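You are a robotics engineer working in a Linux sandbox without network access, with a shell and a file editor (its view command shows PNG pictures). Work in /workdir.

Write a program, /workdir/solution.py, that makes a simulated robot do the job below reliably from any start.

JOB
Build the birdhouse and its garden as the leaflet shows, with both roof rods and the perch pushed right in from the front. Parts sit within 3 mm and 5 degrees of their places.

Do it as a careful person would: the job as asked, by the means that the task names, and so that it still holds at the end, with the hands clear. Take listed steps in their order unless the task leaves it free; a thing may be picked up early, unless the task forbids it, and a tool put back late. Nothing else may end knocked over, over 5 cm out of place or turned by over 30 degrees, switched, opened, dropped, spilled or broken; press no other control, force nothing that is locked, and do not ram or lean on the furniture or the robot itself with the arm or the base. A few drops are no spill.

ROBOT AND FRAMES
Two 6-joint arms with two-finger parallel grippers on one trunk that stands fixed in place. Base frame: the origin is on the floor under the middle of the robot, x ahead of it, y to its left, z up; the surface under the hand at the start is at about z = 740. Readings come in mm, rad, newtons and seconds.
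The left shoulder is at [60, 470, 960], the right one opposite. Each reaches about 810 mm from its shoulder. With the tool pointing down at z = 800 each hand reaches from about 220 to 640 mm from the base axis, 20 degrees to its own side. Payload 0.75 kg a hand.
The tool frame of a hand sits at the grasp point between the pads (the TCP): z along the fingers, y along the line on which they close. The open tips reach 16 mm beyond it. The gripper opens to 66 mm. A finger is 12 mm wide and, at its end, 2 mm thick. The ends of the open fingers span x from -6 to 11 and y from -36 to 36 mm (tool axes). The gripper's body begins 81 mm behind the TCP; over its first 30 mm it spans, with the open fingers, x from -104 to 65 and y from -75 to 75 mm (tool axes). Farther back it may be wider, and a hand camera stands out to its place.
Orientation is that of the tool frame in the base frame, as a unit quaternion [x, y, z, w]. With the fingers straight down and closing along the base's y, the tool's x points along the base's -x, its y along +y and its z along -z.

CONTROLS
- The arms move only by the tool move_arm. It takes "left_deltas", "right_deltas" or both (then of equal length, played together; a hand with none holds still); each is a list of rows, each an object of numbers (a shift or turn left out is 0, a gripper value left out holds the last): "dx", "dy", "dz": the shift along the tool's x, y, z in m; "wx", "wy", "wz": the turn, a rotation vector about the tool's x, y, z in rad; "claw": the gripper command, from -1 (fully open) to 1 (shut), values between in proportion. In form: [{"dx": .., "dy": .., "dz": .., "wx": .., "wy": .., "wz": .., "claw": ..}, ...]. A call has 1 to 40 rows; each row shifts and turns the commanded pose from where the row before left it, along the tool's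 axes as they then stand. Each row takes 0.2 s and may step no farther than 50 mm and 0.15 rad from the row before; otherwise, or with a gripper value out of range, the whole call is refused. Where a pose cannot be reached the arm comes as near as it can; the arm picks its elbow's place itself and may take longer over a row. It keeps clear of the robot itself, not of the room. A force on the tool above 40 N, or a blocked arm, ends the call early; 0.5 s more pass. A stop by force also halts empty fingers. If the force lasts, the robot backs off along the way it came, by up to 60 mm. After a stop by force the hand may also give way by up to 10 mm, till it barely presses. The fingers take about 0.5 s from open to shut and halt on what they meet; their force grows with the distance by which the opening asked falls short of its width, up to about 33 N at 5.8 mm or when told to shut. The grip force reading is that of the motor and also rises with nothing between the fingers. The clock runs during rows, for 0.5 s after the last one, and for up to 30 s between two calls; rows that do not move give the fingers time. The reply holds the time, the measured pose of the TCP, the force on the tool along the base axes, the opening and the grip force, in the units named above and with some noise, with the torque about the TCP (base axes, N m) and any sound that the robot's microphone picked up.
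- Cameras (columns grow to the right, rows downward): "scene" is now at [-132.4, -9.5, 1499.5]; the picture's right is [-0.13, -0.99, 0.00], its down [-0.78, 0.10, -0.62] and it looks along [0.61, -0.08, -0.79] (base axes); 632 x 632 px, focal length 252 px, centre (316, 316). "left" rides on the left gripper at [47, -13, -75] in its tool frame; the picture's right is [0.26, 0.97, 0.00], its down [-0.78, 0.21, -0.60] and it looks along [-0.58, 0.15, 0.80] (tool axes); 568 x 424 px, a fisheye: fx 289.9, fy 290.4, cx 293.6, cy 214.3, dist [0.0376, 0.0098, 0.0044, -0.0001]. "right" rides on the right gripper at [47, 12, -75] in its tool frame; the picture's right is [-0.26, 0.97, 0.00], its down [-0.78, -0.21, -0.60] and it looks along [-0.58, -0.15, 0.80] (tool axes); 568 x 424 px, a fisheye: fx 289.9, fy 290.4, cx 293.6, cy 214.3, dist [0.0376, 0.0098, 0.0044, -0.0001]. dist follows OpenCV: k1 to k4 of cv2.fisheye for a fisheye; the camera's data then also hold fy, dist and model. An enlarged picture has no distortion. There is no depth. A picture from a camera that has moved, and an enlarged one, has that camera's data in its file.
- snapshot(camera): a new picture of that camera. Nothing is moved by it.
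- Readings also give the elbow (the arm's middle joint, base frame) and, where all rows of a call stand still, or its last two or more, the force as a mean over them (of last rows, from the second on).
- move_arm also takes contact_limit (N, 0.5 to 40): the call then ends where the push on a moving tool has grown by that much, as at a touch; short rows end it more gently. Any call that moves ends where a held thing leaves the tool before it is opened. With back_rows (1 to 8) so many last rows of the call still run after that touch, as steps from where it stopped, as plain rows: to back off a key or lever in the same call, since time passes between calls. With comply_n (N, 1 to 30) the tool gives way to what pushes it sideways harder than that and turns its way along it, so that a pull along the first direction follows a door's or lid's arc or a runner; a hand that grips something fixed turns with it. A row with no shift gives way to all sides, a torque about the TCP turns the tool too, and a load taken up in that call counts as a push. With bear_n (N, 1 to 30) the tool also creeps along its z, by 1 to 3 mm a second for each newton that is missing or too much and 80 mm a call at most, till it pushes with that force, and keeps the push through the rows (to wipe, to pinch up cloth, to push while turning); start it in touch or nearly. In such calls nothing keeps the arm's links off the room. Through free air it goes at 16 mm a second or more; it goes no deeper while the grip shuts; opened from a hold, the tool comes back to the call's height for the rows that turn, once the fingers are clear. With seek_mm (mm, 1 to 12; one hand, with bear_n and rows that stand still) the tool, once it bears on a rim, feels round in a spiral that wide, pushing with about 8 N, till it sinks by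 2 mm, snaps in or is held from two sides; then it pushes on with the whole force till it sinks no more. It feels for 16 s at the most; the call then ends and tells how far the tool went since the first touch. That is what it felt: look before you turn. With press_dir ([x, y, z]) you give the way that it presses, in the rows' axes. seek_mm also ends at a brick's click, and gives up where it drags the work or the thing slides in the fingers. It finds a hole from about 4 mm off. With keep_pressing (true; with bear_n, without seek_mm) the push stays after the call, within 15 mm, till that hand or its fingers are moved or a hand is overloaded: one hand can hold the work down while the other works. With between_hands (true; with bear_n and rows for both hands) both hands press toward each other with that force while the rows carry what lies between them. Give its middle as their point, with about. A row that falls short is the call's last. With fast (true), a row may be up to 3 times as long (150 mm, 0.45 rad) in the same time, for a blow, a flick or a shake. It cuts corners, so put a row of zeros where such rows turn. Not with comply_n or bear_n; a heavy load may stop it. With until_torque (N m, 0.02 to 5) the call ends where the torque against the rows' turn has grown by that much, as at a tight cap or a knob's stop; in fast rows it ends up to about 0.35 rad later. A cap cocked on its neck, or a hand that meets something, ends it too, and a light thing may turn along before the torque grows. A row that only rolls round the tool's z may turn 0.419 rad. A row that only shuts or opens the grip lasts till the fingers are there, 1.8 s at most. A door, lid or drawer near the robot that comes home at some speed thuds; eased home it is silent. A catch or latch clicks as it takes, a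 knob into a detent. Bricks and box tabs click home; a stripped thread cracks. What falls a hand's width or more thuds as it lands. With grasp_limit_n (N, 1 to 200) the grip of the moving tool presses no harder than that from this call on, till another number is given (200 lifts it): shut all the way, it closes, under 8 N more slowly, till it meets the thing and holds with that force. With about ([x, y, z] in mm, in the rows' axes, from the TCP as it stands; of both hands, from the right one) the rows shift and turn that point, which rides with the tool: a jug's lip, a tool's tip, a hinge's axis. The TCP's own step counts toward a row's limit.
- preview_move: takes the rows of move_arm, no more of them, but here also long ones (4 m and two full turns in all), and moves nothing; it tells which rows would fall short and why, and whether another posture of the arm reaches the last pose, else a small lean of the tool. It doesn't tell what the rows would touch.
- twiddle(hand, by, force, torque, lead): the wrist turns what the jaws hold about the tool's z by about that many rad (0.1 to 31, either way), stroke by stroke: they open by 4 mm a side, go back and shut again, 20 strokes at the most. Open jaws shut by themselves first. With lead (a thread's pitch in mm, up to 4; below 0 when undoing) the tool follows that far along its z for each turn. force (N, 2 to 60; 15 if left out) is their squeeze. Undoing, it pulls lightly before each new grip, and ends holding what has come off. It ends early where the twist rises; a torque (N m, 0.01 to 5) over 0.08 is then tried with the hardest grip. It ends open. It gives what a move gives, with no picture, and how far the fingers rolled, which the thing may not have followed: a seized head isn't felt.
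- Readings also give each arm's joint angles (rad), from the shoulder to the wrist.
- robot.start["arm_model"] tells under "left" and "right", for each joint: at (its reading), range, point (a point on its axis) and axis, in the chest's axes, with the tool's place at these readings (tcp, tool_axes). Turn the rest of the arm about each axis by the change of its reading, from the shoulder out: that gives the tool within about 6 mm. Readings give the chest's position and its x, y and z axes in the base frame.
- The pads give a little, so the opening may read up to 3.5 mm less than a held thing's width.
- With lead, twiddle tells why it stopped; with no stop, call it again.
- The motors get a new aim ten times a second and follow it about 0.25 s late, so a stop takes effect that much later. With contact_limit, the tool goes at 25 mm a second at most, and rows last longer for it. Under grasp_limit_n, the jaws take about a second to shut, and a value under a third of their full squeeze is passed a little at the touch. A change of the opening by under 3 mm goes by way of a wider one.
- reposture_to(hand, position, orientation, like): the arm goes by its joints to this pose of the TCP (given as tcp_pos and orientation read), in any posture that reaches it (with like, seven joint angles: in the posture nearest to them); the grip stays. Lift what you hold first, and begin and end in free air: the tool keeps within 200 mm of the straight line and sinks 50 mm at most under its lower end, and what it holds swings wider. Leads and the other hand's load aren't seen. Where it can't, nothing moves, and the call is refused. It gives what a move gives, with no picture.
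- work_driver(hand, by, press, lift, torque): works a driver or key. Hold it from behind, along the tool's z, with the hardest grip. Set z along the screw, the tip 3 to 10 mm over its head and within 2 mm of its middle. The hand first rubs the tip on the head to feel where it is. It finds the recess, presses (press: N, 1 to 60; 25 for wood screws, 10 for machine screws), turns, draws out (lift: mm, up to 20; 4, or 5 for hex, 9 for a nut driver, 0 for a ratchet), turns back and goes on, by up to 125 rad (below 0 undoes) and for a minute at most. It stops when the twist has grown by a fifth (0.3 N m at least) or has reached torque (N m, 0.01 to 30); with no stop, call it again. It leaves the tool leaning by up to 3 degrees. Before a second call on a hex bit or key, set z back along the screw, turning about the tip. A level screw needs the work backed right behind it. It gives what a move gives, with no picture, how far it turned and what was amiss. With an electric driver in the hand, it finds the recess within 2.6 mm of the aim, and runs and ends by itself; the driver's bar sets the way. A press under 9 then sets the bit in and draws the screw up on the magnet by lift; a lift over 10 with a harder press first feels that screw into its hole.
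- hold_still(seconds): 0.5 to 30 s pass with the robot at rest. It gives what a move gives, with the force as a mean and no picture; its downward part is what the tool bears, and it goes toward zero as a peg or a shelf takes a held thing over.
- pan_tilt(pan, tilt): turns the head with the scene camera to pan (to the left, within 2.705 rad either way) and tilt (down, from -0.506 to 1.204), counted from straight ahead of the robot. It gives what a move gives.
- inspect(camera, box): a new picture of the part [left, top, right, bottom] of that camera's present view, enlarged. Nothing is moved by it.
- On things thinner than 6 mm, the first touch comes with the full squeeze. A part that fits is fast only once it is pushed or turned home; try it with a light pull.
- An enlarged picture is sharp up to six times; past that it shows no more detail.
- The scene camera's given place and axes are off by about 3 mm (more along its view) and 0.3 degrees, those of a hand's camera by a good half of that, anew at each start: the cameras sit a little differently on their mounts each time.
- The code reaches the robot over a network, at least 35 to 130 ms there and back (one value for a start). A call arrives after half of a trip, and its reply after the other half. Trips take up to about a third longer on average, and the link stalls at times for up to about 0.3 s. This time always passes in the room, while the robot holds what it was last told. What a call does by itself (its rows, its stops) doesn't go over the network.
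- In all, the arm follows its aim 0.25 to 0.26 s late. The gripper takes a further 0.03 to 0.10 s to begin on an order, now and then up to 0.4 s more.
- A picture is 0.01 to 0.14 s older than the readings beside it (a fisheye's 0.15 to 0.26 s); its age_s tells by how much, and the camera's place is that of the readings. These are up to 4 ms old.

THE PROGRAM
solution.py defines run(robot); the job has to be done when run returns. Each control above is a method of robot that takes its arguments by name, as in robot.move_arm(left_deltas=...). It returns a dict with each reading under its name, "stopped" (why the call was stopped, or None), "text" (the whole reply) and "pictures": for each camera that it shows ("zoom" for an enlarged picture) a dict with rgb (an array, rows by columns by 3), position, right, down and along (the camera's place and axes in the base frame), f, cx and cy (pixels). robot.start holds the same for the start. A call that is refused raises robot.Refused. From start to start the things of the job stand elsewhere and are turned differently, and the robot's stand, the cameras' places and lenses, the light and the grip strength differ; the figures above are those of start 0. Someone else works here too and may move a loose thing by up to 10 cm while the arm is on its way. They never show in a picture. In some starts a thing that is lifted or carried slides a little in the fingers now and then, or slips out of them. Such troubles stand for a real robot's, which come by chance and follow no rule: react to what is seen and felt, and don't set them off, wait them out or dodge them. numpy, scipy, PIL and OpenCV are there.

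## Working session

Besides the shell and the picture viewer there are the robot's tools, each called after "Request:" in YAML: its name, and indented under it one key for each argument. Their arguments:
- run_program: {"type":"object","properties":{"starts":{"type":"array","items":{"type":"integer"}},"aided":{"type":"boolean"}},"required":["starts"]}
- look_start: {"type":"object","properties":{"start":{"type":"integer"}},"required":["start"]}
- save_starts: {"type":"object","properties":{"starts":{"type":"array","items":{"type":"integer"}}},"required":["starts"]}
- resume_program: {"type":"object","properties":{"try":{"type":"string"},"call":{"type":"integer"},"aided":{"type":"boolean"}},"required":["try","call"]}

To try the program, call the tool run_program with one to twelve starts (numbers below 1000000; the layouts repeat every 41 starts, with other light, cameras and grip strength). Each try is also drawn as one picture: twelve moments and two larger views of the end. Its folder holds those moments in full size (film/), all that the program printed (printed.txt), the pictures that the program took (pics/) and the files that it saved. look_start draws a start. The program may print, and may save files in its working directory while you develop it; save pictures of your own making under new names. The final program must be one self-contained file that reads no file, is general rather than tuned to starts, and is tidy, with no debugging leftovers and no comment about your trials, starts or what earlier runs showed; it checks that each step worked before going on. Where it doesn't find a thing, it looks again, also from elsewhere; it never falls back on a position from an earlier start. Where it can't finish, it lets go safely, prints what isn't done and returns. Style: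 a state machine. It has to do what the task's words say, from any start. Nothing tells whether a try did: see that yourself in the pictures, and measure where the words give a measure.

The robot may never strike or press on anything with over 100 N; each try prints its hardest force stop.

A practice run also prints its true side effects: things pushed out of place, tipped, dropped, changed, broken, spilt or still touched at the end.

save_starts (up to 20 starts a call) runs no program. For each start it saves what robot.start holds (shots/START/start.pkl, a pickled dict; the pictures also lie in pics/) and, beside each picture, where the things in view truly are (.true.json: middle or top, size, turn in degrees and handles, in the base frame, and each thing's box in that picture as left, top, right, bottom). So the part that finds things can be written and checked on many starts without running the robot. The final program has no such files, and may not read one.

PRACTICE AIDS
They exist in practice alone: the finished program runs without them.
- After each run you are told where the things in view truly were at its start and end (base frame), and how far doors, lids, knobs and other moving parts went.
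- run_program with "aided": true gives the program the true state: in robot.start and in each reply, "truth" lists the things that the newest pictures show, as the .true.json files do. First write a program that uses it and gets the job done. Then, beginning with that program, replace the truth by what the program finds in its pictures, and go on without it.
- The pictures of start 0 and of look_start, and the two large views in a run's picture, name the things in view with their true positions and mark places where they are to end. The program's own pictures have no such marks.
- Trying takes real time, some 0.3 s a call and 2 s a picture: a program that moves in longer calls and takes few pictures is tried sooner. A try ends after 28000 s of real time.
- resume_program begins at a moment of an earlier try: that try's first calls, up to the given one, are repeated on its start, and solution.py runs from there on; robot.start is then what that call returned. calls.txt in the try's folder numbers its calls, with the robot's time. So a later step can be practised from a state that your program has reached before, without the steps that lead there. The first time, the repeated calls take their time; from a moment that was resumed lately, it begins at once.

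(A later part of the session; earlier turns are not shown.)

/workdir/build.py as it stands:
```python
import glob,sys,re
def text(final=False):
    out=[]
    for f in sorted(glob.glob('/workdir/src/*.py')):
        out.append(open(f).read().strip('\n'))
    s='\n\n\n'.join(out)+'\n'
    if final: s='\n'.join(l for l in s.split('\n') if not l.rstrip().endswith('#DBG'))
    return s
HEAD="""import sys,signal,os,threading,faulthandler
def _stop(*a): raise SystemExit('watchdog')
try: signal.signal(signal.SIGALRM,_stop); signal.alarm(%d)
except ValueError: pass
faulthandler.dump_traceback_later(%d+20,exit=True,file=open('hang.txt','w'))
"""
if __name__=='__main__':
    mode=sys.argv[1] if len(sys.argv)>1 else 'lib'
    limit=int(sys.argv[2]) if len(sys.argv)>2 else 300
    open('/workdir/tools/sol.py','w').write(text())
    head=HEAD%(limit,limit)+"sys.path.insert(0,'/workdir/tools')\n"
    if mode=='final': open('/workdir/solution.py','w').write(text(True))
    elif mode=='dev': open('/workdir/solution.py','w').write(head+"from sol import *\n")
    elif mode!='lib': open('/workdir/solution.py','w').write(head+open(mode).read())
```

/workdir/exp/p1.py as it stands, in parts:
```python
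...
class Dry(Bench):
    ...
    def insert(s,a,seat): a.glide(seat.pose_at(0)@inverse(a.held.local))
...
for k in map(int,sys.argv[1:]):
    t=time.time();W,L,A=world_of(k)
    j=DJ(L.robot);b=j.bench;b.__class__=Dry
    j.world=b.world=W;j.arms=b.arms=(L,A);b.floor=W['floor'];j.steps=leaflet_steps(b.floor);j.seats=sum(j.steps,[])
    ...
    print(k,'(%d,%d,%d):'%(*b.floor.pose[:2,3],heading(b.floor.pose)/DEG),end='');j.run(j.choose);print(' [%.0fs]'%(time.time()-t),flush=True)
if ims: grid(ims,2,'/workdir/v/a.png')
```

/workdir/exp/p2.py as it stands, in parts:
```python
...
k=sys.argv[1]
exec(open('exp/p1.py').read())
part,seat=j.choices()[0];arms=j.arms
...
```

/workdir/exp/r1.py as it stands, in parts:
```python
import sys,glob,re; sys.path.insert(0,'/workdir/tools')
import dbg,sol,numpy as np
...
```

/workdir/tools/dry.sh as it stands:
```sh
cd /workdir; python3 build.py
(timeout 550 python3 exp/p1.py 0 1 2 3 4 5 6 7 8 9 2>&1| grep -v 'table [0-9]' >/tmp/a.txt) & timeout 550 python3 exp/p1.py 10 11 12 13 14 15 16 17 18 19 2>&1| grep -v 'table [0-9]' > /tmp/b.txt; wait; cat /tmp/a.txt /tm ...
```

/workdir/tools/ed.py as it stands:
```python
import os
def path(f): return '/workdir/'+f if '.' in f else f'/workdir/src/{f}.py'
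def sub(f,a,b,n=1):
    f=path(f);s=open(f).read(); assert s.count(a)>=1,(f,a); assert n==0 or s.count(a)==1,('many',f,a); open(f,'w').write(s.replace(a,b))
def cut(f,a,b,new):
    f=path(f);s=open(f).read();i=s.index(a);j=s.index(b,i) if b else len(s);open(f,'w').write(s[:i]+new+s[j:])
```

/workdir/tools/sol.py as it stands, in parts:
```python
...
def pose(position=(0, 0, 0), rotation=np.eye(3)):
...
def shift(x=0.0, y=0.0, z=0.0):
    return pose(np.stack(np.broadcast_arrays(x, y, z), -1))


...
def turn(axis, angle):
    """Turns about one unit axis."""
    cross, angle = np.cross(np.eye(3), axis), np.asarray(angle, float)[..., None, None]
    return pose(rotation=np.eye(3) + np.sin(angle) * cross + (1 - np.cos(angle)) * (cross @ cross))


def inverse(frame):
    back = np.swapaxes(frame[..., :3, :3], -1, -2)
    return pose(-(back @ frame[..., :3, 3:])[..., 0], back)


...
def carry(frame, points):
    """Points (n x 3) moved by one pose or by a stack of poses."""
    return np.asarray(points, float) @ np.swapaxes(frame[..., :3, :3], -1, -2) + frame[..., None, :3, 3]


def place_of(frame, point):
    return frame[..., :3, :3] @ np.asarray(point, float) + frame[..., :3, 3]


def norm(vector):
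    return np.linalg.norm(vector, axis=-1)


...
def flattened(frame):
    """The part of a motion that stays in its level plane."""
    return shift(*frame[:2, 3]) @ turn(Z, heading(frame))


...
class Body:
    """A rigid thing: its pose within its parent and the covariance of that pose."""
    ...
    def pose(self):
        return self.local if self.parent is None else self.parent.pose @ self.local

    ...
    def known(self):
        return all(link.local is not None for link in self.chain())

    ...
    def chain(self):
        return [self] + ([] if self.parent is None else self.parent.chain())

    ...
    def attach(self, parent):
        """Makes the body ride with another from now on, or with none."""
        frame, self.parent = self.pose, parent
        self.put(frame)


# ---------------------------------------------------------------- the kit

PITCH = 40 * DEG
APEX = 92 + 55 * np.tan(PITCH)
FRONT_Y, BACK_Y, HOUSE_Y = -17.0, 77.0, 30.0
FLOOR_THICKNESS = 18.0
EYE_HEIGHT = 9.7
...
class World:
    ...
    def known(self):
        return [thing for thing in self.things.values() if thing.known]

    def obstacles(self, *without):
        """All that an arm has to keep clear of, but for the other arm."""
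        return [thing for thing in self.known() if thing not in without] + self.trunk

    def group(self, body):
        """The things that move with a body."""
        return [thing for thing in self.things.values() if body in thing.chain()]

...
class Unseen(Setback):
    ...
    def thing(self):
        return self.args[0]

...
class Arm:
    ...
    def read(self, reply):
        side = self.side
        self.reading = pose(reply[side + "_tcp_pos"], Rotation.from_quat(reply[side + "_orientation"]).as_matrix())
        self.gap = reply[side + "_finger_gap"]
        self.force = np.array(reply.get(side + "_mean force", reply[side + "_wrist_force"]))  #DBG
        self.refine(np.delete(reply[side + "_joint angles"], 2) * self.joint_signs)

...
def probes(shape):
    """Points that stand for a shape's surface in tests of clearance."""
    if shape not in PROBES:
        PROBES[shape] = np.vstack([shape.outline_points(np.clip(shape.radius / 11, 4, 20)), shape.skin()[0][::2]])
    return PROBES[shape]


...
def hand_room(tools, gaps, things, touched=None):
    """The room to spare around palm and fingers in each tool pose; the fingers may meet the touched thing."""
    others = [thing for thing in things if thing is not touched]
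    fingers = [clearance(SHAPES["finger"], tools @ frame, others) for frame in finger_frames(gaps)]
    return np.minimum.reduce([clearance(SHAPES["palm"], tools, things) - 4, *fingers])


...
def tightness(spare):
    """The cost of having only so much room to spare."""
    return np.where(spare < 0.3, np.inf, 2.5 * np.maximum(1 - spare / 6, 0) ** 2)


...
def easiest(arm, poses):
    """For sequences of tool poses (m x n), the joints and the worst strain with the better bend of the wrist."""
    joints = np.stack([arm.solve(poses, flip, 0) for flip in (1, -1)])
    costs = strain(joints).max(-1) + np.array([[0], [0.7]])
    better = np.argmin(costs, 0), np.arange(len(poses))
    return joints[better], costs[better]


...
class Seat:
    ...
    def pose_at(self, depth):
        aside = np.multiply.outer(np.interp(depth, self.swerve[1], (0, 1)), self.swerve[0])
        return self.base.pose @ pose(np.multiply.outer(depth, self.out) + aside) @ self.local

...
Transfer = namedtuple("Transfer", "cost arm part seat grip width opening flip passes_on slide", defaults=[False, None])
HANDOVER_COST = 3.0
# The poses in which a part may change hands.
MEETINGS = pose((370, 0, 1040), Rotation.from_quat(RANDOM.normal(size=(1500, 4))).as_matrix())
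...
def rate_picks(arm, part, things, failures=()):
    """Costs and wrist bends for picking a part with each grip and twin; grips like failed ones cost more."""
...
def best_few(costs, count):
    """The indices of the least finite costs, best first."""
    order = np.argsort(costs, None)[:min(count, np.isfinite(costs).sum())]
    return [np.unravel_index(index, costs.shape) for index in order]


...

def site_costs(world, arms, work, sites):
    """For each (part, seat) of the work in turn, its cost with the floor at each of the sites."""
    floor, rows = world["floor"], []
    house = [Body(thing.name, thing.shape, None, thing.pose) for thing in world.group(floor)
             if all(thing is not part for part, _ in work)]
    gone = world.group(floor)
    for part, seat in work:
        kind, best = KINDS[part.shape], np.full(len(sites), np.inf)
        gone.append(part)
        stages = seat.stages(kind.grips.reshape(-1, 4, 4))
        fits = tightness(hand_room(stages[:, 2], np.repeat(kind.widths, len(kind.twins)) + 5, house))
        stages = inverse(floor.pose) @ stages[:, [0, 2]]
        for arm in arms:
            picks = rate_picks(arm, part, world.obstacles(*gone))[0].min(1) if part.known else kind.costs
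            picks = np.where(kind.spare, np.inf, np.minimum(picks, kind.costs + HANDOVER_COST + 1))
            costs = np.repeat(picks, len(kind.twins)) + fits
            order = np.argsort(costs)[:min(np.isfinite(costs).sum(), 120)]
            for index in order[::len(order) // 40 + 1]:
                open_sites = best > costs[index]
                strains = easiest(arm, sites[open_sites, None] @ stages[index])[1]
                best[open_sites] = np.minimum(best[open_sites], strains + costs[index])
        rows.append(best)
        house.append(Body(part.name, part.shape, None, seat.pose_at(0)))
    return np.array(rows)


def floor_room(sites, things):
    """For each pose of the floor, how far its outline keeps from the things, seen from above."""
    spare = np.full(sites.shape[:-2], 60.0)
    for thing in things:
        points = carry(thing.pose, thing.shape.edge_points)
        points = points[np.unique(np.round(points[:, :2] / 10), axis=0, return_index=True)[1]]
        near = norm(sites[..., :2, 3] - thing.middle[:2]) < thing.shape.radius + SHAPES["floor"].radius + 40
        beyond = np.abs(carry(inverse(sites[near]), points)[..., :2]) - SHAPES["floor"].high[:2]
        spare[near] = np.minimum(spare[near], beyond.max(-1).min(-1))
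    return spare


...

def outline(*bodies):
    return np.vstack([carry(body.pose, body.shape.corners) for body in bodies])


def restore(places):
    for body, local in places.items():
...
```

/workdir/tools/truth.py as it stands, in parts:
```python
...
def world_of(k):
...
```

View /workdir/v/a.png

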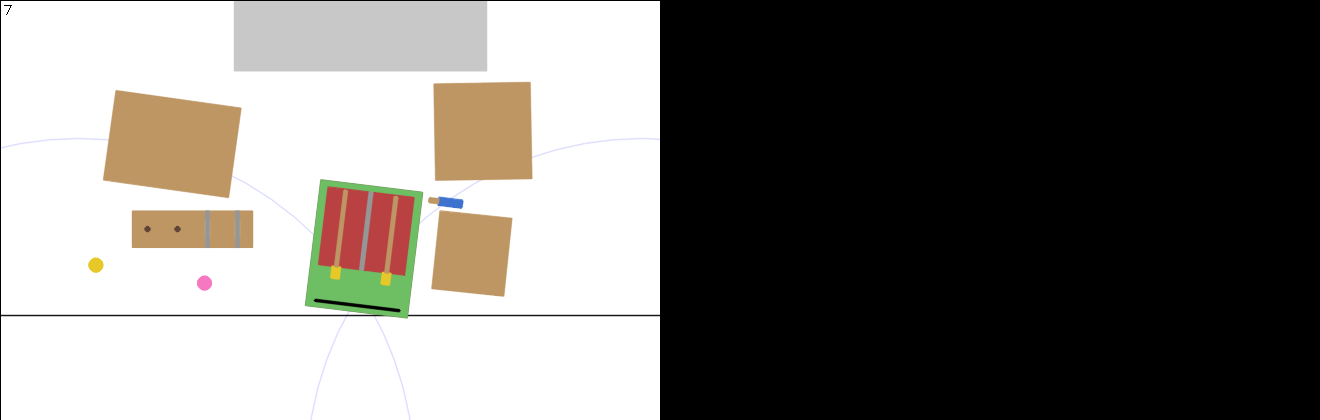

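```bash
cd /workdir && cat > /tmp/e4.py <<'EOF'
import sys,re; sys.path.insert(0,'/workdir/tools')
from ed import *
cut('f_plan','def site_costs(','def floor_room(','''def hindrance(part, picks, sites, height):
    """For each site, how much dearer the best pick of a part gets with a house of this height standing there."""
    ranked = best_few(picks, picks.size)
    box = np.array([(-72, HOUSE_Y - 65, -FLOOR_THICKNESS), (72, HOUSE_Y + 65, height)])
    extra = np.full(len(sites), MOST_HINDRANCE)
    for index in ranked[::len(ranked) // 30 + 1]:
        open_sites = extra > picks[index] - picks.min()
        palm = carry(inverse(sites[open_sites]) @ part.pose @ KINDS[part.shape].grips[index], probes(SHAPES["palm"])[::3])
        spare = np.maximum(box[0] - palm, palm - box[1]).max(-1).min(-1)
        extra[open_sites] = np.minimum(extra[open_sites], picks[index] - picks.min() + np.maximum(14 - spare, 0) / 4)
    return extra


def site_costs(world, arms, work, sites):
    """For each (part, seat) of the work in turn, its cost with the floor at each of the sites."""
    floor, rows = world["floor"], []
    house = [Body(thing.name, thing.shape, None, thing.pose) for thing in world.group(floor)
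             if all(thing is not part for part, _ in work)]
    gone = world.group(floor)
    for part, seat in work:
        kind, best = KINDS[part.shape], np.full(len(sites), np.inf)
        gone.append(part)
        stages = seat.stages(kind.grips.reshape(-1, 4, 4))
        fits = tightness(hand_room(stages[:, 2], np.repeat(kind.widths, len(kind.twins)) + 5, house))
        fits[np.repeat(kind.spare, len(kind.twins))] = np.inf
        stages = inverse(floor.pose) @ stages[:, [0, 2]]
        picks, extras = [kind.costs[:, None]] * 2, np.zeros((2, len(sites)))
        if part.known and floor not in part.chain():
            height = outline(*house)[:, 2].max() - floor.pose[2, 3]
            picks = [rate_picks(arm, part, world.obstacles(*gone))[0] for arm in arms]
            extras = np.array([hindrance(part, costs, sites, height) for costs in picks])
        relayed = np.repeat(kind.costs, len(kind.twins)) + fits + HANDOVER_COST + 1
        for arm, costs, extra in zip(arms, picks, extras):
            direct = np.repeat(costs.min(1), len(kind.twins)) + fits
            ranked = best_few(np.minimum(direct, relayed), 120)
            for index in ranked[::len(ranked) // 40 + 1]:
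                fetching = np.minimum(direct[index] + extra, relayed[index] + extras.min(0))
                open_sites = best > fetching
                strains = easiest(arm, sites[open_sites, None] @ stages[index])[1]
                best[open_sites] = np.minimum(best[open_sites], strains + fetching[open_sites])
        rows.append(best)
        house.append(Body(part.name, part.shape, None, seat.pose_at(0)))
    return np.array(rows)


''')
sub('f_plan','HANDOVER_COST = 3.0\n','HANDOVER_COST, MOST_HINDRANCE = 3.0, 5.0\n')
sub('g_eyes','''def outline(*bodies):
    return np.vstack([carry(body.pose, body.shape.corners) for body in bodies])


''','')
sub('b_shapes','''        self.put(frame)


# ----''','''        self.put(frame)


def extent_of(*bodies):
    """The corners of the bodies' bounding boxes."""
    return np.vstack([carry(body.pose, body.shape.corners) for body in bodies])


# ----''')
import glob
for f in glob.glob('/workdir/src/[f-i]_*.py'):
    s=open(f).read();open(f,'w').write(re.sub(r'(?<![\w.])outline\(','extent_of(',s))
EOF
python3 /tmp/e4.py && bash tools/dry.sh | grep -v '^ \[' | cut -c1-200
```

```text
0 (500,-69,-83): GHl0.0 DRAGr8(340,11,-83) BGl0.1 FGl0.0 LWl0.0 RWl2.7 Rr0.2 RRPr0.5 LRPr0.9 RRr0.0 LRr0.9 >r4.1 Pl3.4 PTl0.1 YTl1.3 LFl1.6 RFl1.9 [36s]
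1 (515,57,175): GHl0.0 GHl0.0 DRAGl9(355,37,-80) BGl0.0 FGl0.0 LWl0.0 RWl1.4 Rr0.5 RRPr0.6 LRPr1.2 RRr0.0 LRr0.9 >r4.1 Pl3.4 PTl0.1 YTl0.7 LFl1.9 RFl1.9 [33s]
2 (537,28,-73): DRAGl5(437,8,-87) BGl1.1 FGl0.2 LWl1.1 DRAGr2(437,-32,-87) >l4.4 RWr3.9 Rr0.4 RRPr0.8 LRPr1.7 RRr0.0 LRr0.3 DRAGr1(457,-12,-102) Pr2.4 YTl0.1 PTl0.4 LFl0.9 RFl1.3 [31s]
3 (552,-62,-90): GHl0.4 DRAGr5(452,-102,-60) BGl1.1 FGl1.0 >l5.7 LWr5.3 DRAGl3(452,-82,-105) >l4.2 RWr3.8 Rr0.2 RRPr1.0 LRPr1.2 RRr0.0 LRr0.9 Pr2.2 PTl0.1 YTl0.8 LFl0.9 DRAGr2(452,-42,-105) RFl1.3 [39
4 (543,51,-77): DRAGl8(383,31,-91) BGl0.3 FGl0.0 LWl0.2 RWl1.9 Rr1.4 LRPr0.8 DRAGr1(403,51,-76) RRPr0.9 RRr0.5 LRr1.0 DRAGr2(423,51,-107) Pr2.6 PTl0.1 YTl0.1 LFl1.3 RFl1.3 [25s]
5 (547,-16,-110): GHl0.0 GHl0.0 DRAGr8(387,44,-80) BGl0.1 FGl0.1 LWl0.2 RWl2.2 Rr0.8 RRPr1.0 LRPr1.4 RRr0.1 LRr1.0 Pr1.0 PTl0.1 YTl0.4 RFl1.3 LFl1.8 [25s]
6 (457,7,-91): DRAGl6(337,7,-91) BGl0.1 FGl0.0 LWl0.0 RWl2.0 Rr0.2 LRPr0.8 RRPr2.0 RRr0.0 LRr1.0 >r4.0 Pl3.4 PTl0.1 YTl0.4 LFl1.2 RFl1.9 [20s]
7 (456,54,83): DRAGl14(436,74,-82) BGl0.2 FGl0.1 LWl0.3 RWl2.2 DRAGr2(436,34,-82) Rr1.4 RRPr0.7 LRPr1.2 RRr0.3 LRr1.0 >r5.8 Pl3.4 PTl0.1 YTl0.4 LFl1.0 RFl1.3 [22s]
8 (365,-10,12): DRAGl6(345,50,-78) BGl0.0 FGl0.0 LWl0.0 RWl0.9 Rr0.6 RRPr0.7 LRPr1.2 RRr0.0 LRr1.0 >r4.0 Pl3.4 YTl0.3 PTl1.9 LFl1.9 RFl1.9 [22s]
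9 (468,115,-99): DRAGl5(368,75,-69) BGl0.0 FGl0.0 LWl0.0 RWl0.7 Rr0.9 RRPr0.4 LRPr1.1 RRr0.6 LRr0.7 >r4.0 Pl3.5 PTl0.1 YTl0.4 LFl1.9 RFl1.9 [20s]
10 (556,99,-179): GHl0.0 DRAGl8(396,79,-74) BGl0.0 FGl0.0 LWl0.0 RWl1.1 Rr1.4 RRPr0.7 LRPr1.2 RRr0.6 LRr1.0 >r3.8 Pl3.2 PTl0.1 YTl0.1 RFl1.3 LFl1.6 [31s]
11 (541,-31,-87): DRAGr4(461,-71,-41) BGl0.8 FGl0.8 GHl0.0 DRAGl4(381,-51,-87) LWl2.1 DRAGr2(401,-91,-87) >l3.6 RWr3.2 Rr0.0 RRPr1.1 LRPr1.4 LRr0.0 RRr0.0 Pr1.1 PTl0.1 LFl0.9 RFr1.6 YTl2.6 [40s]
12 (410,39,162): DRAGl8(350,59,-78) BGl0.0 FGl0.0 LWl0.0 RWl0.7 Rr0.8 RRPr0.5 LRPr1.2 RRr0.0 LRr1.0 >r4.1 Pl3.5 PTl0.1 YTl0.1 LFl1.9 RFl1.9 [23s]
13 (455,62,-99): DRAGl5(355,42,-84) BGl0.0 FGl0.0 LWl0.0 RWl1.1 Rr0.7 LRPr1.1 RRPr1.3 RRr0.0 LRr1.0 >r7.4 Pl4.8 PTl0.1 YTl0.1 LFl1.6 RFl1.9 [20s]
14 (526,0,-90): GHl0.0 DRAGl7(386,40,-90) BGl0.2 FGl0.0 LWl0.1 RWl1.8 Rr1.1 LRPr0.7 DRAGr2(386,0,-90) RRPr1.2 RRr0.0 LRr1.0 Pr2.1 PTl0.1 YTl0.4 LFl0.9 RFl1.9 [24s]
15 (463,-68,-99): DRAGr6(343,-8,-99) BGl0.4 FGl0.0 LWl0.3 RWl2.9 Rr0.2 LRPr1.6 RRPr2.5 RRr0.0 LRr1.0 Pr1.4 PTl0.1 YTl0.1 LFl0.9 RFl1.9 [20s]
16 (434,88,-90): DRAGl4(354,68,-75) BGl0.0 FGl0.0 LWl0.0 RWl0.6 Rr0.9 RRPr0.5 LRPr1.2 RRr0.2 LRr1.0 >r4.0 Pl3.4 PTl0.1 YTl0.2 LFl1.9 RFl1.9 [21s]
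17 (537,74,-104): GHl0.0 DRAGl6(417,94,-59) BGl0.0 FGl0.0 LWl0.0 RWl1.9 Rr1.9 RRPr0.4 LRPr1.4 LRr0.3 RRr0.7 DRAGr3(437,94,-104) >r5.4 Pl3.6 YTl0.1 PTl0.3 LFl1.1 RFl1.3 [25s]
18 (503,-35,-92): GHl0.0 DRAGr6(383,-35,-92) BGl0.8 FGl0.2 LWl1.2 >l5.9 RWr3.7 Rr0.1 RRPr0.6 LRPr1.2 RRr0.0 LRr0.6 >r3.9 Pl3.4 PTl0.1 YTl0.4 LFl0.9 RFl2.9 [30s]
19 (461,-27,-104): DRAGr6(341,33,-89) BGl0.1 FGl0.0 LWl0.0 RWl1.1 Rr0.6 LRPr1.0 RRPr1.6 RRr0.0 LRr1.0 Pr1.4 PTl0.1 YTl0.1 LFl1.4 RFl1.9 [16s]
```

```bash
cd /workdir && python3 - <<'EOF'
import sys; sys.path.insert(0,'/workdir/tools')
from ed import *
sub('exp/p1.py',"    t=time.time();W,L,A=world_of(k)\n","""    t=time.time();W,L,A=world_of(k%20)
    if k>=20: jitter(W,np.random.default_rng(k))
""")
sub('exp/p1.py',"ims=[]\n","""def jitter(W,r):
    def free(b):
        g=W.group(b);pts=np.vstack([carry(t.pose,t.shape.edge_points) for t in g])
        if pts[:,0].min()<W.near_edge+8 or pts[:,0].max()>W.far_edge-10 or pts[:,1].min()<-450 or pts[:,1].max()>520: return False
        for o in W.known():
            if o in g: continue
            for a,c,p in ((o,b,pts),(b,o,carry(o.pose,o.shape.edge_points))):
                l=carry(inverse(flattened(a.pose)),p)[:,:2]
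                if np.maximum(a.shape.low[:2]-l,l-a.shape.high[:2]).max(1).min()<12: return False
        return True
    for n,d,a in [('floor',50,3.1 if r.random()<.4 else .3),('garden holder',40,.2),('rod rest',30,.15),('wall holder',25,.1),('roof holder',25,.1),('pink tulip',100,3),('yellow tulip',100,3),('perch',90,3.1)]:
        b=W[n];old=b.local;athome=norm(W['perch'].middle-place_of(W['rod rest'].pose,(45,3.5,25)))<5
        if n=='rod rest' and athome: W['perch'].attach(b)
        if n=='perch' and athome and r.random()<.5: b.attach(None);continue
        if n=='perch': b.attach(None);old=b.local
        for _ in range(60):
            b.local=shift(*r.uniform(-d,d,2))@old@turn(Z,r.uniform(-a,a))
            if n=='perch': b.local=shift(z=746.5)@flattened(b.local)
            if free(b): break
        else: b.local=old
ims=[]
""")
sub('exp/p1.py',"'/workdir/v/a.png'","'/workdir/v/stuck.png'")
EOF
python3 build.py exp/dev.py 5400; (nohup nice -n 19 timeout 4000 python3 exp/p1.py $(seq 20 119) > /tmp/mc.txt 2>&1 &); sleep 45; cat /tmp/mc.txt
```

```text
20 (467,-44,-173): GHl0.0 DRAGr5(367,-44,-98) BGl1.3 FGl0.2 LWl1.2 >l4.1 RWr3.7 Rr0.0 LRPr1.1 RRPr2.0 RRr0.0 LRr1.0 >r4.1 Pl3.4 LFl0.7 PTl1.0 YTl2.0 RFl2.3 [36s]
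```

Request:
run_program:
  starts: [20,21,22,23,24,25,26,27,28,29,30]

```text
start 20: the program ran to its end; ended at 987 s after 710 calls; force stops 0; side effects: none; picture: runs/026_start20/film.png
truly, at the start (base frame, mm): birdhouse floor middle [480.0, -4.0, 749.0], turned 89.0 degrees; plain gable middle [537.0, 384.0, 818.0], turned -1.0 degrees; entrance gable middle [537.0, 327.0, 818.0], turned -1.0 degrees; side wall middle [536.0, 276.0, 796.0], turned -1.0 degrees; roof panel middle [506.0, -227.0, 787.0], turned 171.0 degrees; side wall middle [536.0, 222.0, 796.0], turned -1.0 degrees; roof panel middle [503.0, -281.0, 787.0], turned 171.0 degrees; ridge board middle [509.0, -173.0, 771.0], turned -4.0 degrees; picket fence middle [406.0, 215.0, 770.0], turned 2.0 degrees; wooden tulip middle [532.0, 147.0, 767.0], turned -133.0 degrees; picket fence middle [407.0, 165.0, 770.0], turned 2.0 degrees; wooden tulip middle [319.0, 392.0, 767.0], turned -52.0 degrees; roof rod middle [327.0, -206.0, 765.0], turned 9.0 degrees; roof rod middle [283.0, -213.0, 765.0], turned 9.0 degrees; perch middle [372.0, -200.0, 765.0], turned 9.0 degrees; garden holder middle [405.0, 240.0, 747.0], turned -88.0 degrees
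truly, at the end (base frame, mm): birdhouse floor middle [356.0, 13.0, 749.0], turned -88.0 degrees; plain gable middle [434.0, 16.0, 821.0], turned -88.0 degrees; entrance gable middle [337.0, 13.0, 821.0], turned -88.0 degrees; side wall middle [385.0, 66.0, 799.0], turned 2.0 degrees; roof panel middle [385.0, 52.0, 868.0], turned 92.0 degrees; side wall middle [388.0, -38.0, 799.0], turned 2.0 degrees; roof panel middle [388.0, -24.0, 868.0], turned -88.0 degrees; ridge board middle [386.0, 14.0, 892.0], turned 2.0 degrees; picket fence middle [265.0, -38.0, 773.0], turned 92.0 degrees; wooden tulip middle [297.0, 71.0, 777.0], turned -58.0 degrees; picket fence middle [262.0, 58.0, 773.0], turned 92.0 degrees; wooden tulip middle [300.0, -48.0, 777.0], turned 73.0 degrees; roof rod middle [373.0, 56.0, 873.0], turned -88.0 degrees; roof rod middle [375.0, -28.0, 873.0], turned -88.0 degrees; perch middle [318.0, 12.0, 801.0], turned 91.0 degrees
done 14 setbacks 6 ['The birdhouse and its garden are built.']

start 21: the program ran to its end; ended at 897 s after 680 calls; force stops 0; side effects: none; picture: runs/026_start21/film.png
truly, at the start (base frame, mm): birdhouse floor middle [536.0, 35.0, 749.0], turned 1.0 degrees; plain gable middle [580.0, 407.0, 818.0], turned -4.0 degrees; entrance gable middle [575.0, 350.0, 818.0], turned -4.0 degrees; side wall middle [572.0, 299.0, 796.0], turned -4.0 degrees; roof panel middle [584.0, -197.0, 787.0], turned -180.0 degrees; side wall middle [567.0, 246.0, 796.0], turned -4.0 degrees; roof panel middle [588.0, -251.0, 787.0], turned -180.0 degrees; ridge board middle [579.0, -143.0, 771.0], turned 5.0 degrees; picket fence middle [362.0, 244.0, 770.0], turned 13.0 degrees; wooden tulip middle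 [393.0, -20.0, 767.0], turned -71.0 degrees; picket fence middle [373.0, 195.0, 770.0], turned 13.0 degrees; wooden tulip middle [445.0, 423.0, 767.0], turned -151.0 degrees; roof rod middle [395.0, -207.0, 765.0], turned -7.0 degrees; roof rod middle [350.0, -201.0, 765.0], turned -7.0 degrees; perch middle [539.0, -173.0, 765.0], turned -95.0 degrees; rod rest middle [394.0, -211.0, 754.0], turned -7.0 degrees
truly, at the end (base frame, mm): birdhouse floor middle [378.0, 33.0, 749.0], turned -88.0 degrees; plain gable middle [455.0, 35.0, 821.0], turned -88.0 degrees; entrance gable middle [358.0, 32.0, 821.0], turned -88.0 degrees; side wall middle [410.0, -19.0, 799.0], turned 2.0 degrees; roof panel middle [407.0, 72.0, 868.0], turned 92.0 degrees; side wall middle [407.0, 85.0, 799.0], turned 2.0 degrees; roof panel middle [410.0, -5.0, 868.0], turned -88.0 degrees; ridge board middle [408.0, 34.0, 892.0], turned 2.0 degrees; picket fence middle [286.0, -18.0, 773.0], turned 92.0 degrees; wooden tulip middle [318.0, 91.0, 777.0], turned -123.0 degrees; picket fence middle [284.0, 78.0, 773.0], turned 92.0 degrees; wooden tulip middle [322.0, -29.0, 777.0], turned 112.0 degrees; roof rod middle [399.0, -9.0, 873.0], turned -88.0 degrees; roof rod middle [396.0, 75.0, 873.0], turned -88.0 degrees; perch middle [340.0, 32.0, 801.0], turned -88.0 degrees
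done 14 setbacks 1 ['The birdhouse and its garden are built.']

start 22: the program ran to its end; ended at 1445 s after 1220 calls; force stops 0; side effects: none; picture: runs/026_start22/film.png
truly, at the start (base frame, mm): birdhouse floor middle [457.0, 91.0, 749.0], turned -173.0 degrees; plain gable middle [551.0, 417.0, 818.0], turned -1.0 degrees; entrance gable middle [550.0, 360.0, 818.0], turned -1.0 degrees; side wall middle [549.0, 309.0, 796.0], turned -1.0 degrees; roof panel middle [548.0, -185.0, 787.0], turned 178.0 degrees; side wall middle [549.0, 255.0, 796.0], turned -1.0 degrees; roof panel middle [551.0, -239.0, 787.0], turned 178.0 degrees; ridge board middle [546.0, -131.0, 771.0], turned 3.0 degrees; picket fence middle [390.0, 336.0, 770.0], turned -5.0 degrees; wooden tulip middle [303.0, 326.0, 767.0], turned -97.0 degrees; picket fence middle [386.0, 286.0, 770.0], turned -5.0 degrees; wooden tulip middle [303.0, 248.0, 767.0], turned 151.0 degrees; roof rod middle [375.0, -119.0, 765.0], turned -3.0 degrees; roof rod middle [330.0, -116.0, 765.0], turned -3.0 degrees; perch middle [419.0, -123.0, 765.0], turned -3.0 degrees; rod rest middle [374.0, -123.0, 754.0], turned -3.0 degrees
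truly, at the end (base frame, mm): birdhouse floor middle [379.0, 61.0, 749.0], turned -83.0 degrees; plain gable middle [456.0, 71.0, 821.0], turned -83.0 degrees; entrance gable middle [359.0, 59.0, 821.0], turned -83.0 degrees; side wall middle [403.0, 117.0, 799.0], turned 7.0 degrees; roof panel middle [549.0, -184.0, 787.0], turned 171.0 degrees; side wall middle [415.0, 14.0, 799.0], turned 7.0 degrees; roof panel middle [551.0, -238.0, 787.0], turned 171.0 degrees; ridge board middle [510.0, 181.0, 751.0], turned 104.0 degrees; picket fence middle [390.0, 336.0, 770.0], turned -5.0 degrees; wooden tulip middle [303.0, 326.0, 767.0], turned -97.0 degrees; picket fence middle [386.0, 286.0, 770.0], turned -5.0 degrees; wooden tulip middle [303.0, 248.0, 767.0], turned 151.0 degrees; roof rod middle [375.0, -119.0, 765.0], turned -3.0 degrees; roof rod middle [330.0, -116.0, 765.0], turned -3.0 degrees; perch middle [419.0, -123.0, 765.0], turned -3.0 degrees; garden holder middle [392.0, 361.0, 747.0], turned -95.0 degrees
done 4 setbacks 11 ['Not done: ridge, left roof panel, right roof panel, left rod, right rod, perch, left fence, right fence, pink tulip, yellow tulip.']

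start 23: the program ran to its end; ended at 838 s after 608 calls; force stops 0; side effects: none; picture: runs/026_start23/film.png
truly, at the start (base frame, mm): birdhouse floor middle [344.0, -53.0, 749.0], turned 179.0 degrees; plain gable middle [524.0, 321.0, 818.0], turned -5.0 degrees; entrance gable middle [520.0, 264.0, 818.0], turned -5.0 degrees; side wall middle [515.0, 214.0, 796.0], turned -5.0 degrees; roof panel middle [536.0, -235.0, 787.0], turned 177.0 degrees; side wall middle [511.0, 160.0, 796.0], turned -5.0 degrees; roof panel middle [537.0, -289.0, 787.0], turned 177.0 degrees; ridge board middle [534.0, -181.0, 771.0], turned 2.0 degrees; picket fence middle [359.0, 155.0, 770.0], turned 22.0 degrees; wooden tulip middle [559.0, -57.0, 767.0], turned -163.0 degrees; picket fence middle [378.0, 108.0, 770.0], turned 22.0 degrees; wooden tulip middle [502.0, 35.0, 767.0], turned 16.0 degrees; roof rod middle [320.0, -286.0, 765.0], turned -1.0 degrees; roof rod middle [275.0, -285.0, 765.0], turned -1.0 degrees; perch middle [409.0, -259.0, 746.0], turned -4.0 degrees; roof holder middle [536.0, -235.0, 749.0], turned -88.0 degrees
truly, at the end (base frame, mm): birdhouse floor middle [347.0, -33.0, 749.0], turned -92.0 degrees; plain gable middle [424.0, -36.0, 821.0], turned -92.0 degrees; entrance gable middle [327.0, -33.0, 821.0], turned -92.0 degrees; side wall middle [375.0, -86.0, 799.0], turned 178.0 degrees; roof panel middle [376.0, -73.0, 868.0], turned -92.0 degrees; side wall middle [379.0, 17.0, 799.0], turned -2.0 degrees; roof panel middle [379.0, 4.0, 868.0], turned 88.0 degrees; ridge board middle [377.0, -34.0, 892.0], turned -2.0 degrees; picket fence middle [253.0, -78.0, 773.0], turned 88.0 degrees; wooden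 tulip middle [291.0, 29.0, 777.0], turned 121.0 degrees; picket fence middle [256.0, 18.0, 773.0], turned 88.0 degrees; wooden tulip middle [287.0, -91.0, 777.0], turned 93.0 degrees; roof rod middle [364.0, -76.0, 873.0], turned -92.0 degrees; roof rod middle [368.0, 8.0, 873.0], turned -92.0 degrees; perch middle [309.0, -32.0, 801.0], turned 92.0 degrees; rod rest middle [321.0, -290.0, 754.0], turned -1.0 degrees
done 14 setbacks 1 ['The birdhouse and its garden are built.']

start 24: the program ran to its end; ended at 825 s after 645 calls; force stops 0; side effects: none; picture: runs/026_start24/film.png
truly, at the start (base frame, mm): birdhouse floor middle [485.0, 84.0, 749.0], turned -74.0 degrees; plain gable middle [524.0, 463.0, 818.0], turned 1.0 degrees; entrance gable middle [525.0, 406.0, 818.0], turned 1.0 degrees; side wall middle [526.0, 355.0, 796.0], turned 1.0 degrees; roof panel middle [513.0, -202.0, 787.0], turned 160.0 degrees; side wall middle [527.0, 301.0, 796.0], turned 1.0 degrees; roof panel middle [498.0, -254.0, 787.0], turned 160.0 degrees; ridge board middle [527.0, -150.0, 771.0], turned -15.0 degrees; picket fence middle [373.0, 296.0, 770.0], turned -5.0 degrees; wooden tulip middle [481.0, 236.0, 767.0], turned -30.0 degrees; picket fence middle [369.0, 246.0, 770.0], turned -5.0 degrees; wooden tulip middle [608.0, 545.0, 767.0], turned 131.0 degrees; roof rod middle [323.0, -147.0, 765.0], turned 8.0 degrees; roof rod middle [278.0, -154.0, 765.0], turned 8.0 degrees; perch middle [368.0, -142.0, 765.0], turned 8.0 degrees; garden holder middle [375.0, 321.0, 747.0], turned -95.0 degrees
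truly, at the end (base frame, mm): birdhouse floor middle [369.0, 65.0, 749.0], turned -72.0 degrees; plain gable middle [443.0, 88.0, 821.0], turned -73.0 degrees; entrance gable middle [350.0, 58.0, 821.0], turned -72.0 degrees; side wall middle [382.0, 123.0, 799.0], turned 17.0 degrees; roof panel middle [409.0, 37.0, 868.0], turned -72.0 degrees; side wall middle [413.0, 24.0, 799.0], turned 18.0 degrees; roof panel middle [386.0, 110.0, 868.0], turned 108.0 degrees; ridge board middle [398.0, 73.0, 892.0], turned 17.0 degrees; picket fence middle [295.0, -9.0, 773.0], turned 108.0 degrees; wooden tulip middle [296.0, 104.0, 777.0], turned 103.0 degrees; picket fence middle [266.0, 82.0, 773.0], turned -72.0 degrees; wooden tulip middle [332.0, -10.0, 777.0], turned 61.0 degrees; roof rod middle [375.0, 110.0, 873.0], turned -72.0 degrees; roof rod middle [399.0, 30.0, 873.0], turned -72.0 degrees; perch middle [333.0, 53.0, 801.0], turned 109.0 degrees; garden holder middle [375.0, 321.0, 747.0], turned -95.0 degrees
done 14 setbacks 3 ['The birdhouse and its garden are built.']

start 25: the program ran to its end; ended at 940 s after 754 calls; force stops 0; side effects: none; picture: runs/026_start25/film.png
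truly, at the start (base frame, mm): birdhouse floor middle [476.0, 52.0, 749.0], turned -79.0 degrees; plain gable middle [507.0, 367.0, 818.0], turned 7.0 degrees; entrance gable middle [514.0, 310.0, 818.0], turned 7.0 degrees; side wall middle [521.0, 260.0, 796.0], turned 7.0 degrees; roof panel middle [527.0, -209.0, 787.0], turned 175.0 degrees; side wall middle [528.0, 206.0, 796.0], turned 7.0 degrees; roof panel middle [527.0, -263.0, 787.0], turned 175.0 degrees; ridge board middle [527.0, -155.0, 771.0], turned 0.0 degrees; picket fence middle [369.0, 255.0, 770.0], turned 0.0 degrees; wooden tulip middle [282.0, 287.0, 767.0], turned 41.0 degrees; picket fence middle [369.0, 205.0, 770.0], turned 0.0 degrees; wooden tulip middle [499.0, 459.0, 767.0], turned 69.0 degrees; roof rod middle [333.0, -162.0, 765.0], turned -6.0 degrees; roof rod middle [288.0, -157.0, 765.0], turned -6.0 degrees; perch middle [419.0, -133.0, 750.0], turned -120.0 degrees; rod rest middle [332.0, -165.0, 754.0], turned -6.0 degrees
truly, at the end (base frame, mm): birdhouse floor middle [427.0, 82.0, 749.0], turned -91.0 degrees; plain gable middle [505.0, 81.0, 821.0], turned -91.0 degrees; entrance gable middle [407.0, 82.0, 821.0], turned -91.0 degrees; side wall middle [458.0, 134.0, 799.0], turned -1.0 degrees; roof panel middle [457.0, 43.0, 868.0], turned -91.0 degrees; side wall middle [456.0, 30.0, 799.0], turned -1.0 degrees; roof panel middle [458.0, 120.0, 868.0], turned 89.0 degrees; ridge board middle [457.0, 82.0, 892.0], turned -1.0 degrees; picket fence middle [334.0, 36.0, 773.0], turned 89.0 degrees; wooden tulip middle [371.0, 143.0, 777.0], turned -148.0 degrees; picket fence middle [336.0, 132.0, 773.0], turned -91.0 degrees; wooden tulip middle [368.0, 23.0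, 777.0], turned -16.0 degrees; roof rod middle [445.0, 40.0, 873.0], turned -91.0 degrees; roof rod middle [447.0, 124.0, 873.0], turned -91.0 degrees; perch middle [389.0, 83.0, 801.0], turned -90.0 degrees
done 14 setbacks 2 ['The birdhouse and its garden are built.']

start 26: the program ran to its end; ended at 955 s after 704 calls; force stops 0; side effects: none; picture: runs/026_start26/film.png
truly, at the start (base frame, mm): birdhouse floor middle [500.0, -61.0, 749.0], turned -166.0 degrees; plain gable middle [550.0, 319.0, 818.0], turned 15.0 degrees; entrance gable middle [565.0, 264.0, 818.0], turned 15.0 degrees; side wall middle [577.0, 215.0, 796.0], turned 15.0 degrees; roof panel middle [566.0, -314.0, 787.0], turned 172.0 degrees; side wall middle [591.0, 163.0, 796.0], turned 15.0 degrees; roof panel middle [563.0, -368.0, 787.0], turned 172.0 degrees; ridge board middle [569.0, -260.0, 771.0], turned -3.0 degrees; picket fence middle [371.0, 187.0, 770.0], turned -21.0 degrees; wooden tulip middle [648.0, 87.0, 767.0], turned 33.0 degrees; picket fence middle [353.0, 140.0, 770.0], turned -21.0 degrees; wooden tulip middle [350.0, 40.0, 767.0], turned 103.0 degrees; roof rod middle [389.0, -335.0, 765.0], turned 7.0 degrees; roof rod middle [345.0, -341.0, 765.0], turned 7.0 degrees; perch middle [434.0, -331.0, 765.0], turned 7.0 degrees; rod rest middle [389.0, -339.0, 754.0], turned 7.0 degrees
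truly, at the end (base frame, mm): birdhouse floor middle [382.0, -20.0, 749.0], turned -92.0 degrees; plain gable middle [459.0, -22.0, 821.0], turned -92.0 degrees; entrance gable middle [362.0, -19.0, 821.0], turned -92.0 degrees; side wall middle [414.0, 31.0, 799.0], turned -2.0 degrees; roof panel middle [414.0, 17.0, 868.0], turned 88.0 degrees; side wall middle [410.0, -73.0, 799.0], turned 178.0 degrees; roof panel middle [411.0, -59.0, 868.0], turned -92.0 degrees; ridge board middle [412.0, -21.0, 892.0], turned -2.0 degrees; picket fence middle [287.0, -64.0, 773.0], turned 88.0 degrees; wooden tulip middle [326.0, 42.0, 777.0], turned 79.0 degrees; picket fence middle [291.0, 31.0, 773.0], turned -92.0 degrees; wooden tulip middle [322.0, -78.0, 777.0], turned 41.0 degrees; roof rod middle [399.0, -63.0, 873.0], turned -92.0 degrees; roof rod middle [403.0, 22.0, 873.0], turned -92.0 degrees; perch middle [344.0, -18.0, 801.0], turned 86.0 degrees; rod rest middle [392.0, -339.0, 754.0], turned 7.0 degrees
done 14 setbacks 1 ['The birdhouse and its garden are built.']

start 27: the program ran to its end; ended at 1042 s after 751 calls; force stops 0; side effects: none; picture: runs/026_start27/film.png
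truly, at the start (base frame, mm): birdhouse floor middle [507.0, -38.0, 749.0], turned -97.0 degrees; plain gable middle [586.0, 352.0, 818.0], turned -9.0 degrees; entrance gable middle [577.0, 296.0, 818.0], turned -9.0 degrees; side wall middle [570.0, 245.0, 796.0], turned -9.0 degrees; roof panel middle [583.0, -281.0, 787.0], turned 176.0 degrees; side wall middle [561.0, 192.0, 796.0], turned -9.0 degrees; roof panel middle [584.0, -335.0, 787.0], turned 176.0 degrees; ridge board middle [582.0, -227.0, 771.0], turned 1.0 degrees; picket fence middle [374.0, 149.0, 770.0], turned -1.0 degrees; wooden tulip middle [448.0, 339.0, 767.0], turned -178.0 degrees; picket fence middle [374.0, 99.0, 770.0], turned -1.0 degrees; wooden tulip middle [393.0, 367.0, 767.0], turned -2.0 degrees; roof rod middle [367.0, -236.0, 765.0], turned -1.0 degrees; roof rod middle [322.0, -235.0, 765.0], turned -1.0 degrees; perch middle [412.0, -238.0, 765.0], turned -1.0 degrees; garden holder middle [374.0, 174.0, 747.0], turned -91.0 degrees
truly, at the end (base frame, mm): birdhouse floor middle [452.0, -45.0, 749.0], turned -116.0 degrees; plain gable middle [522.0, -79.0, 821.0], turned -116.0 degrees; entrance gable middle [434.0, -37.0, 821.0], turned -116.0 degrees; side wall middle [501.0, -11.0, 799.0], turned -26.0 degrees; roof panel middle [496.0, -24.0, 868.0], turned 64.0 degrees; side wall middle [456.0, -105.0, 799.0], turned 154.0 degrees; roof panel middle [462.0, -93.0, 868.0], turned -116.0 degrees; ridge board middle [479.0, -58.0, 892.0], turned -26.0 degrees; picket fence middle [347.0, -48.0, 773.0], turned -116.0 degrees; wooden tulip middle [425.0, 34.0, 777.0], turned 71.0 degrees; picket fence middle [389.0, 38.0, 773.0], turned -116.0 degrees; wooden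 tulip middle [374.0, -74.0, 777.0], turned -124.0 degrees; roof rod middle [487.0, -15.0, 873.0], turned -116.0 degrees; roof rod middle [450.0, -91.0, 873.0], turned -116.0 degrees; perch middle [417.0, -29.0, 801.0], turned 66.0 degrees
done 14 setbacks 7 ['The birdhouse and its garden are built.']

start 28: the program ran to its end; ended at 970 s after 703 calls; force stops 0; side effects: none; picture: runs/026_start28/film.png
truly, at the start (base frame, mm): birdhouse floor middle [456.0, -88.0, 749.0], turned 81.0 degrees; plain gable middle [523.0, 223.0, 818.0], turned 3.0 degrees; entrance gable middle [526.0, 166.0, 818.0], turned 3.0 degrees; side wall middle [528.0, 115.0, 796.0], turned 3.0 degrees; roof panel middle [503.0, -323.0, 787.0], turned 177.0 degrees; side wall middle [531.0, 61.0, 796.0], turned 3.0 degrees; roof panel middle [505.0, -377.0, 787.0], turned 177.0 degrees; ridge board middle [502.0, -269.0, 771.0], turned 2.0 degrees; picket fence middle [357.0, 129.0, 770.0], turned -17.0 degrees; wooden tulip middle [522.0, 393.0, 767.0], turned -47.0 degrees; picket fence middle [343.0, 81.0, 770.0], turned -17.0 degrees; wooden tulip middle [272.0, 179.0, 767.0], turned -176.0 degrees; roof rod middle [334.0, -299.0, 765.0], turned 2.0 degrees; roof rod middle [289.0, -301.0, 765.0], turned 2.0 degrees; perch middle [379.0, -298.0, 765.0], turned 2.0 degrees; roof holder middle [503.0, -323.0, 749.0], turned -88.0 degrees
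truly, at the end (base frame, mm): birdhouse floor middle [350.0, -47.0, 749.0], turned -100.0 degrees; plain gable middle [426.0, -59.0, 821.0], turned -100.0 degrees; entrance gable middle [330.0, -43.0, 821.0], turned -100.0 degrees; side wall middle [388.0, -1.0, 799.0], turned -10.0 degrees; roof panel middle [373.0, -89.0, 868.0], turned -100.0 degrees; side wall middle [370.0, -103.0, 799.0], turned -10.0 degrees; roof panel middle [386.0, -14.0, 868.0], turned 80.0 degrees; ridge board middle [379.0, -52.0, 892.0], turned -10.0 degrees; picket fence middle [266.0, 16.0, 773.0], turned -100.0 degrees; wooden tulip middle [302.0, 22.0, 777.0], turned -107.0 degrees; picket fence middle [250.0, -79.0, 773.0], turned 80.0 degrees; wooden tulip middle [282.0, -96.0, 777.0], turned 132.0 degrees; roof rod middle [361.0, -91.0, 873.0], turned 80.0 degrees; roof rod middle [375.0, -8.0, 873.0], turned -100.0 degrees; perch middle [312.0, -40.0, 801.0], turned -101.0 degrees; rod rest middle [335.0, -301.0, 754.0], turned 3.0 degrees
done 14 setbacks 2 ['The birdhouse and its garden are built.']

start 29: the program ran to its end; ended at 928 s after 654 calls; force stops 0; side effects: none; picture: runs/026_start29/film.png
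truly, at the start (base frame, mm): birdhouse floor middle [431.0, -62.0, 749.0], turned -122.0 degrees; plain gable middle [567.0, 288.0, 818.0], turned -2.0 degrees; entrance gable middle [565.0, 231.0, 818.0], turned -2.0 degrees; side wall middle [563.0, 180.0, 796.0], turned -2.0 degrees; roof panel middle [578.0, -319.0, 787.0], turned 169.0 degrees; side wall middle [560.0, 126.0, 796.0], turned -2.0 degrees; roof panel middle [573.0, -373.0, 787.0], turned 169.0 degrees; ridge board middle [584.0, -265.0, 771.0], turned -6.0 degrees; picket fence middle [397.0, 159.0, 770.0], turned 8.0 degrees; wooden tulip middle [315.0, 101.0, 767.0], turned 30.0 degrees; picket fence middle [404.0, 110.0, 770.0], turned 8.0 degrees; wooden tulip middle [631.0, -25.0, 767.0], turned 7.0 degrees; roof rod middle [367.0, -321.0, 765.0], turned -3.0 degrees; roof rod middle [322.0, -318.0, 765.0], turned -3.0 degrees; perch middle [452.0, -288.0, 746.0], turned 157.0 degrees; rod rest middle [367.0, -325.0, 754.0], turned -3.0 degrees
truly, at the end (base frame, mm): birdhouse floor middle [389.0, -18.0, 749.0], turned -92.0 degrees; plain gable middle [466.0, -20.0, 821.0], turned -92.0 degrees; entrance gable middle [369.0, -17.0, 821.0], turned -92.0 degrees; side wall middle [421.0, 33.0, 799.0], turned -2.0 degrees; roof panel middle [417.0, -57.0, 868.0], turned -92.0 degrees; side wall middle [417.0, -70.0, 799.0], turned 178.0 degrees; roof panel middle [420.0, 20.0, 868.0], turned 88.0 degrees; ridge board middle [418.0, -18.0, 892.0], turned -2.0 degrees; picket fence middle [297.0, 33.0, 773.0], turned 88.0 degrees; wooden tulip middle [332.0, 44.0, 777.0], turned 142.0 degrees; picket fence middle [294.0, -62.0, 773.0], turned 88.0 degrees; wooden tulip middle [329.0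, -75.0, 777.0], turned 35.0 degrees; roof rod middle [409.0, 24.0, 873.0], turned -92.0 degrees; roof rod middle [405.0, -60.0, 873.0], turned -92.0 degrees; perch middle [350.0, -16.0, 801.0], turned -93.0 degrees; rod rest middle [367.0, -325.0, 754.0], turned -4.0 degrees
done 14 setbacks 4 ['The birdhouse and its garden are built.']

start 30: the program ran to its end; ended at 1379 s after 1524 calls; force stops 0; side effects: bird tulip pink on the floor; picture: runs/026_start30/film.png
truly, at the start (base frame, mm): birdhouse floor middle [458.0, 29.0, 749.0], turned 176.0 degrees; plain gable middle [542.0, 401.0, 818.0], turned -12.0 degrees; entrance gable middle [531.0, 346.0, 818.0], turned -12.0 degrees; side wall middle [520.0, 296.0, 796.0], turned -12.0 degrees; roof panel middle [522.0, -239.0, 787.0], turned 163.0 degrees; side wall middle [510.0, 243.0, 796.0], turned -12.0 degrees; roof panel middle [511.0, -291.0, 787.0], turned 163.0 degrees; ridge board middle [533.0, -186.0, 771.0], turned -12.0 degrees; picket fence middle [358.0, 278.0, 770.0], turned 6.0 degrees; wooden tulip middle [293.0, -20.0, 767.0], turned -15.0 degrees; picket fence middle [362.0, 228.0, 770.0], turned 6.0 degrees; wooden tulip middle [284.0, 262.0, 767.0], turned 28.0 degrees; roof rod middle [333.0, -234.0, 765.0], turned -9.0 degrees; roof rod middle [288.0, -227.0, 765.0], turned -9.0 degrees; perch middle [442.0, -162.0, 746.0], turned 159.0 degrees; rod rest middle [332.0, -238.0, 754.0], turned -9.0 degrees
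truly, at the end (base frame, mm): birdhouse floor middle [423.0, 103.0, 749.0], turned -90.0 degrees; plain gable middle [500.0, 103.0, 821.0], turned -90.0 degrees; entrance gable middle [403.0, 103.0, 821.0], turned -90.0 degrees; side wall middle [453.0, 155.0, 799.0], turned 0.0 degrees; roof panel middle [453.0, 65.0, 868.0], turned -90.0 degrees; side wall middle [453.0, 51.0, 799.0], turned 0.0 degrees; roof panel middle [453.0, 141.0, 868.0], turned 90.0 degrees; ridge board middle [453.0, 103.0, 892.0], turned 0.0 degrees; picket fence middle [330.0, 55.0, 773.0], turned 90.0 degrees; wooden tulip middle [-684.0, -1255.0, 10.0], turned -96.0 degrees; picket fence middle [330.0, 151.0, 773.0], turned -90.0 degrees; wooden tulip middle [365.0, 43.0, 777.0], turned -122.0 degrees; roof rod middle [442.0, 145.0, 873.0], turned -90.0 degrees; roof rod middle [441.0, 61.0, 873.0], turned -90.0 degrees; perch middle [385.0, 103.0, 801.0], turned 86.0 degrees; garden holder middle [355.0, 303.0, 747.0], turned -84.0 degrees
done 13 setbacks 15 ['Not done: pink tulip.']
```

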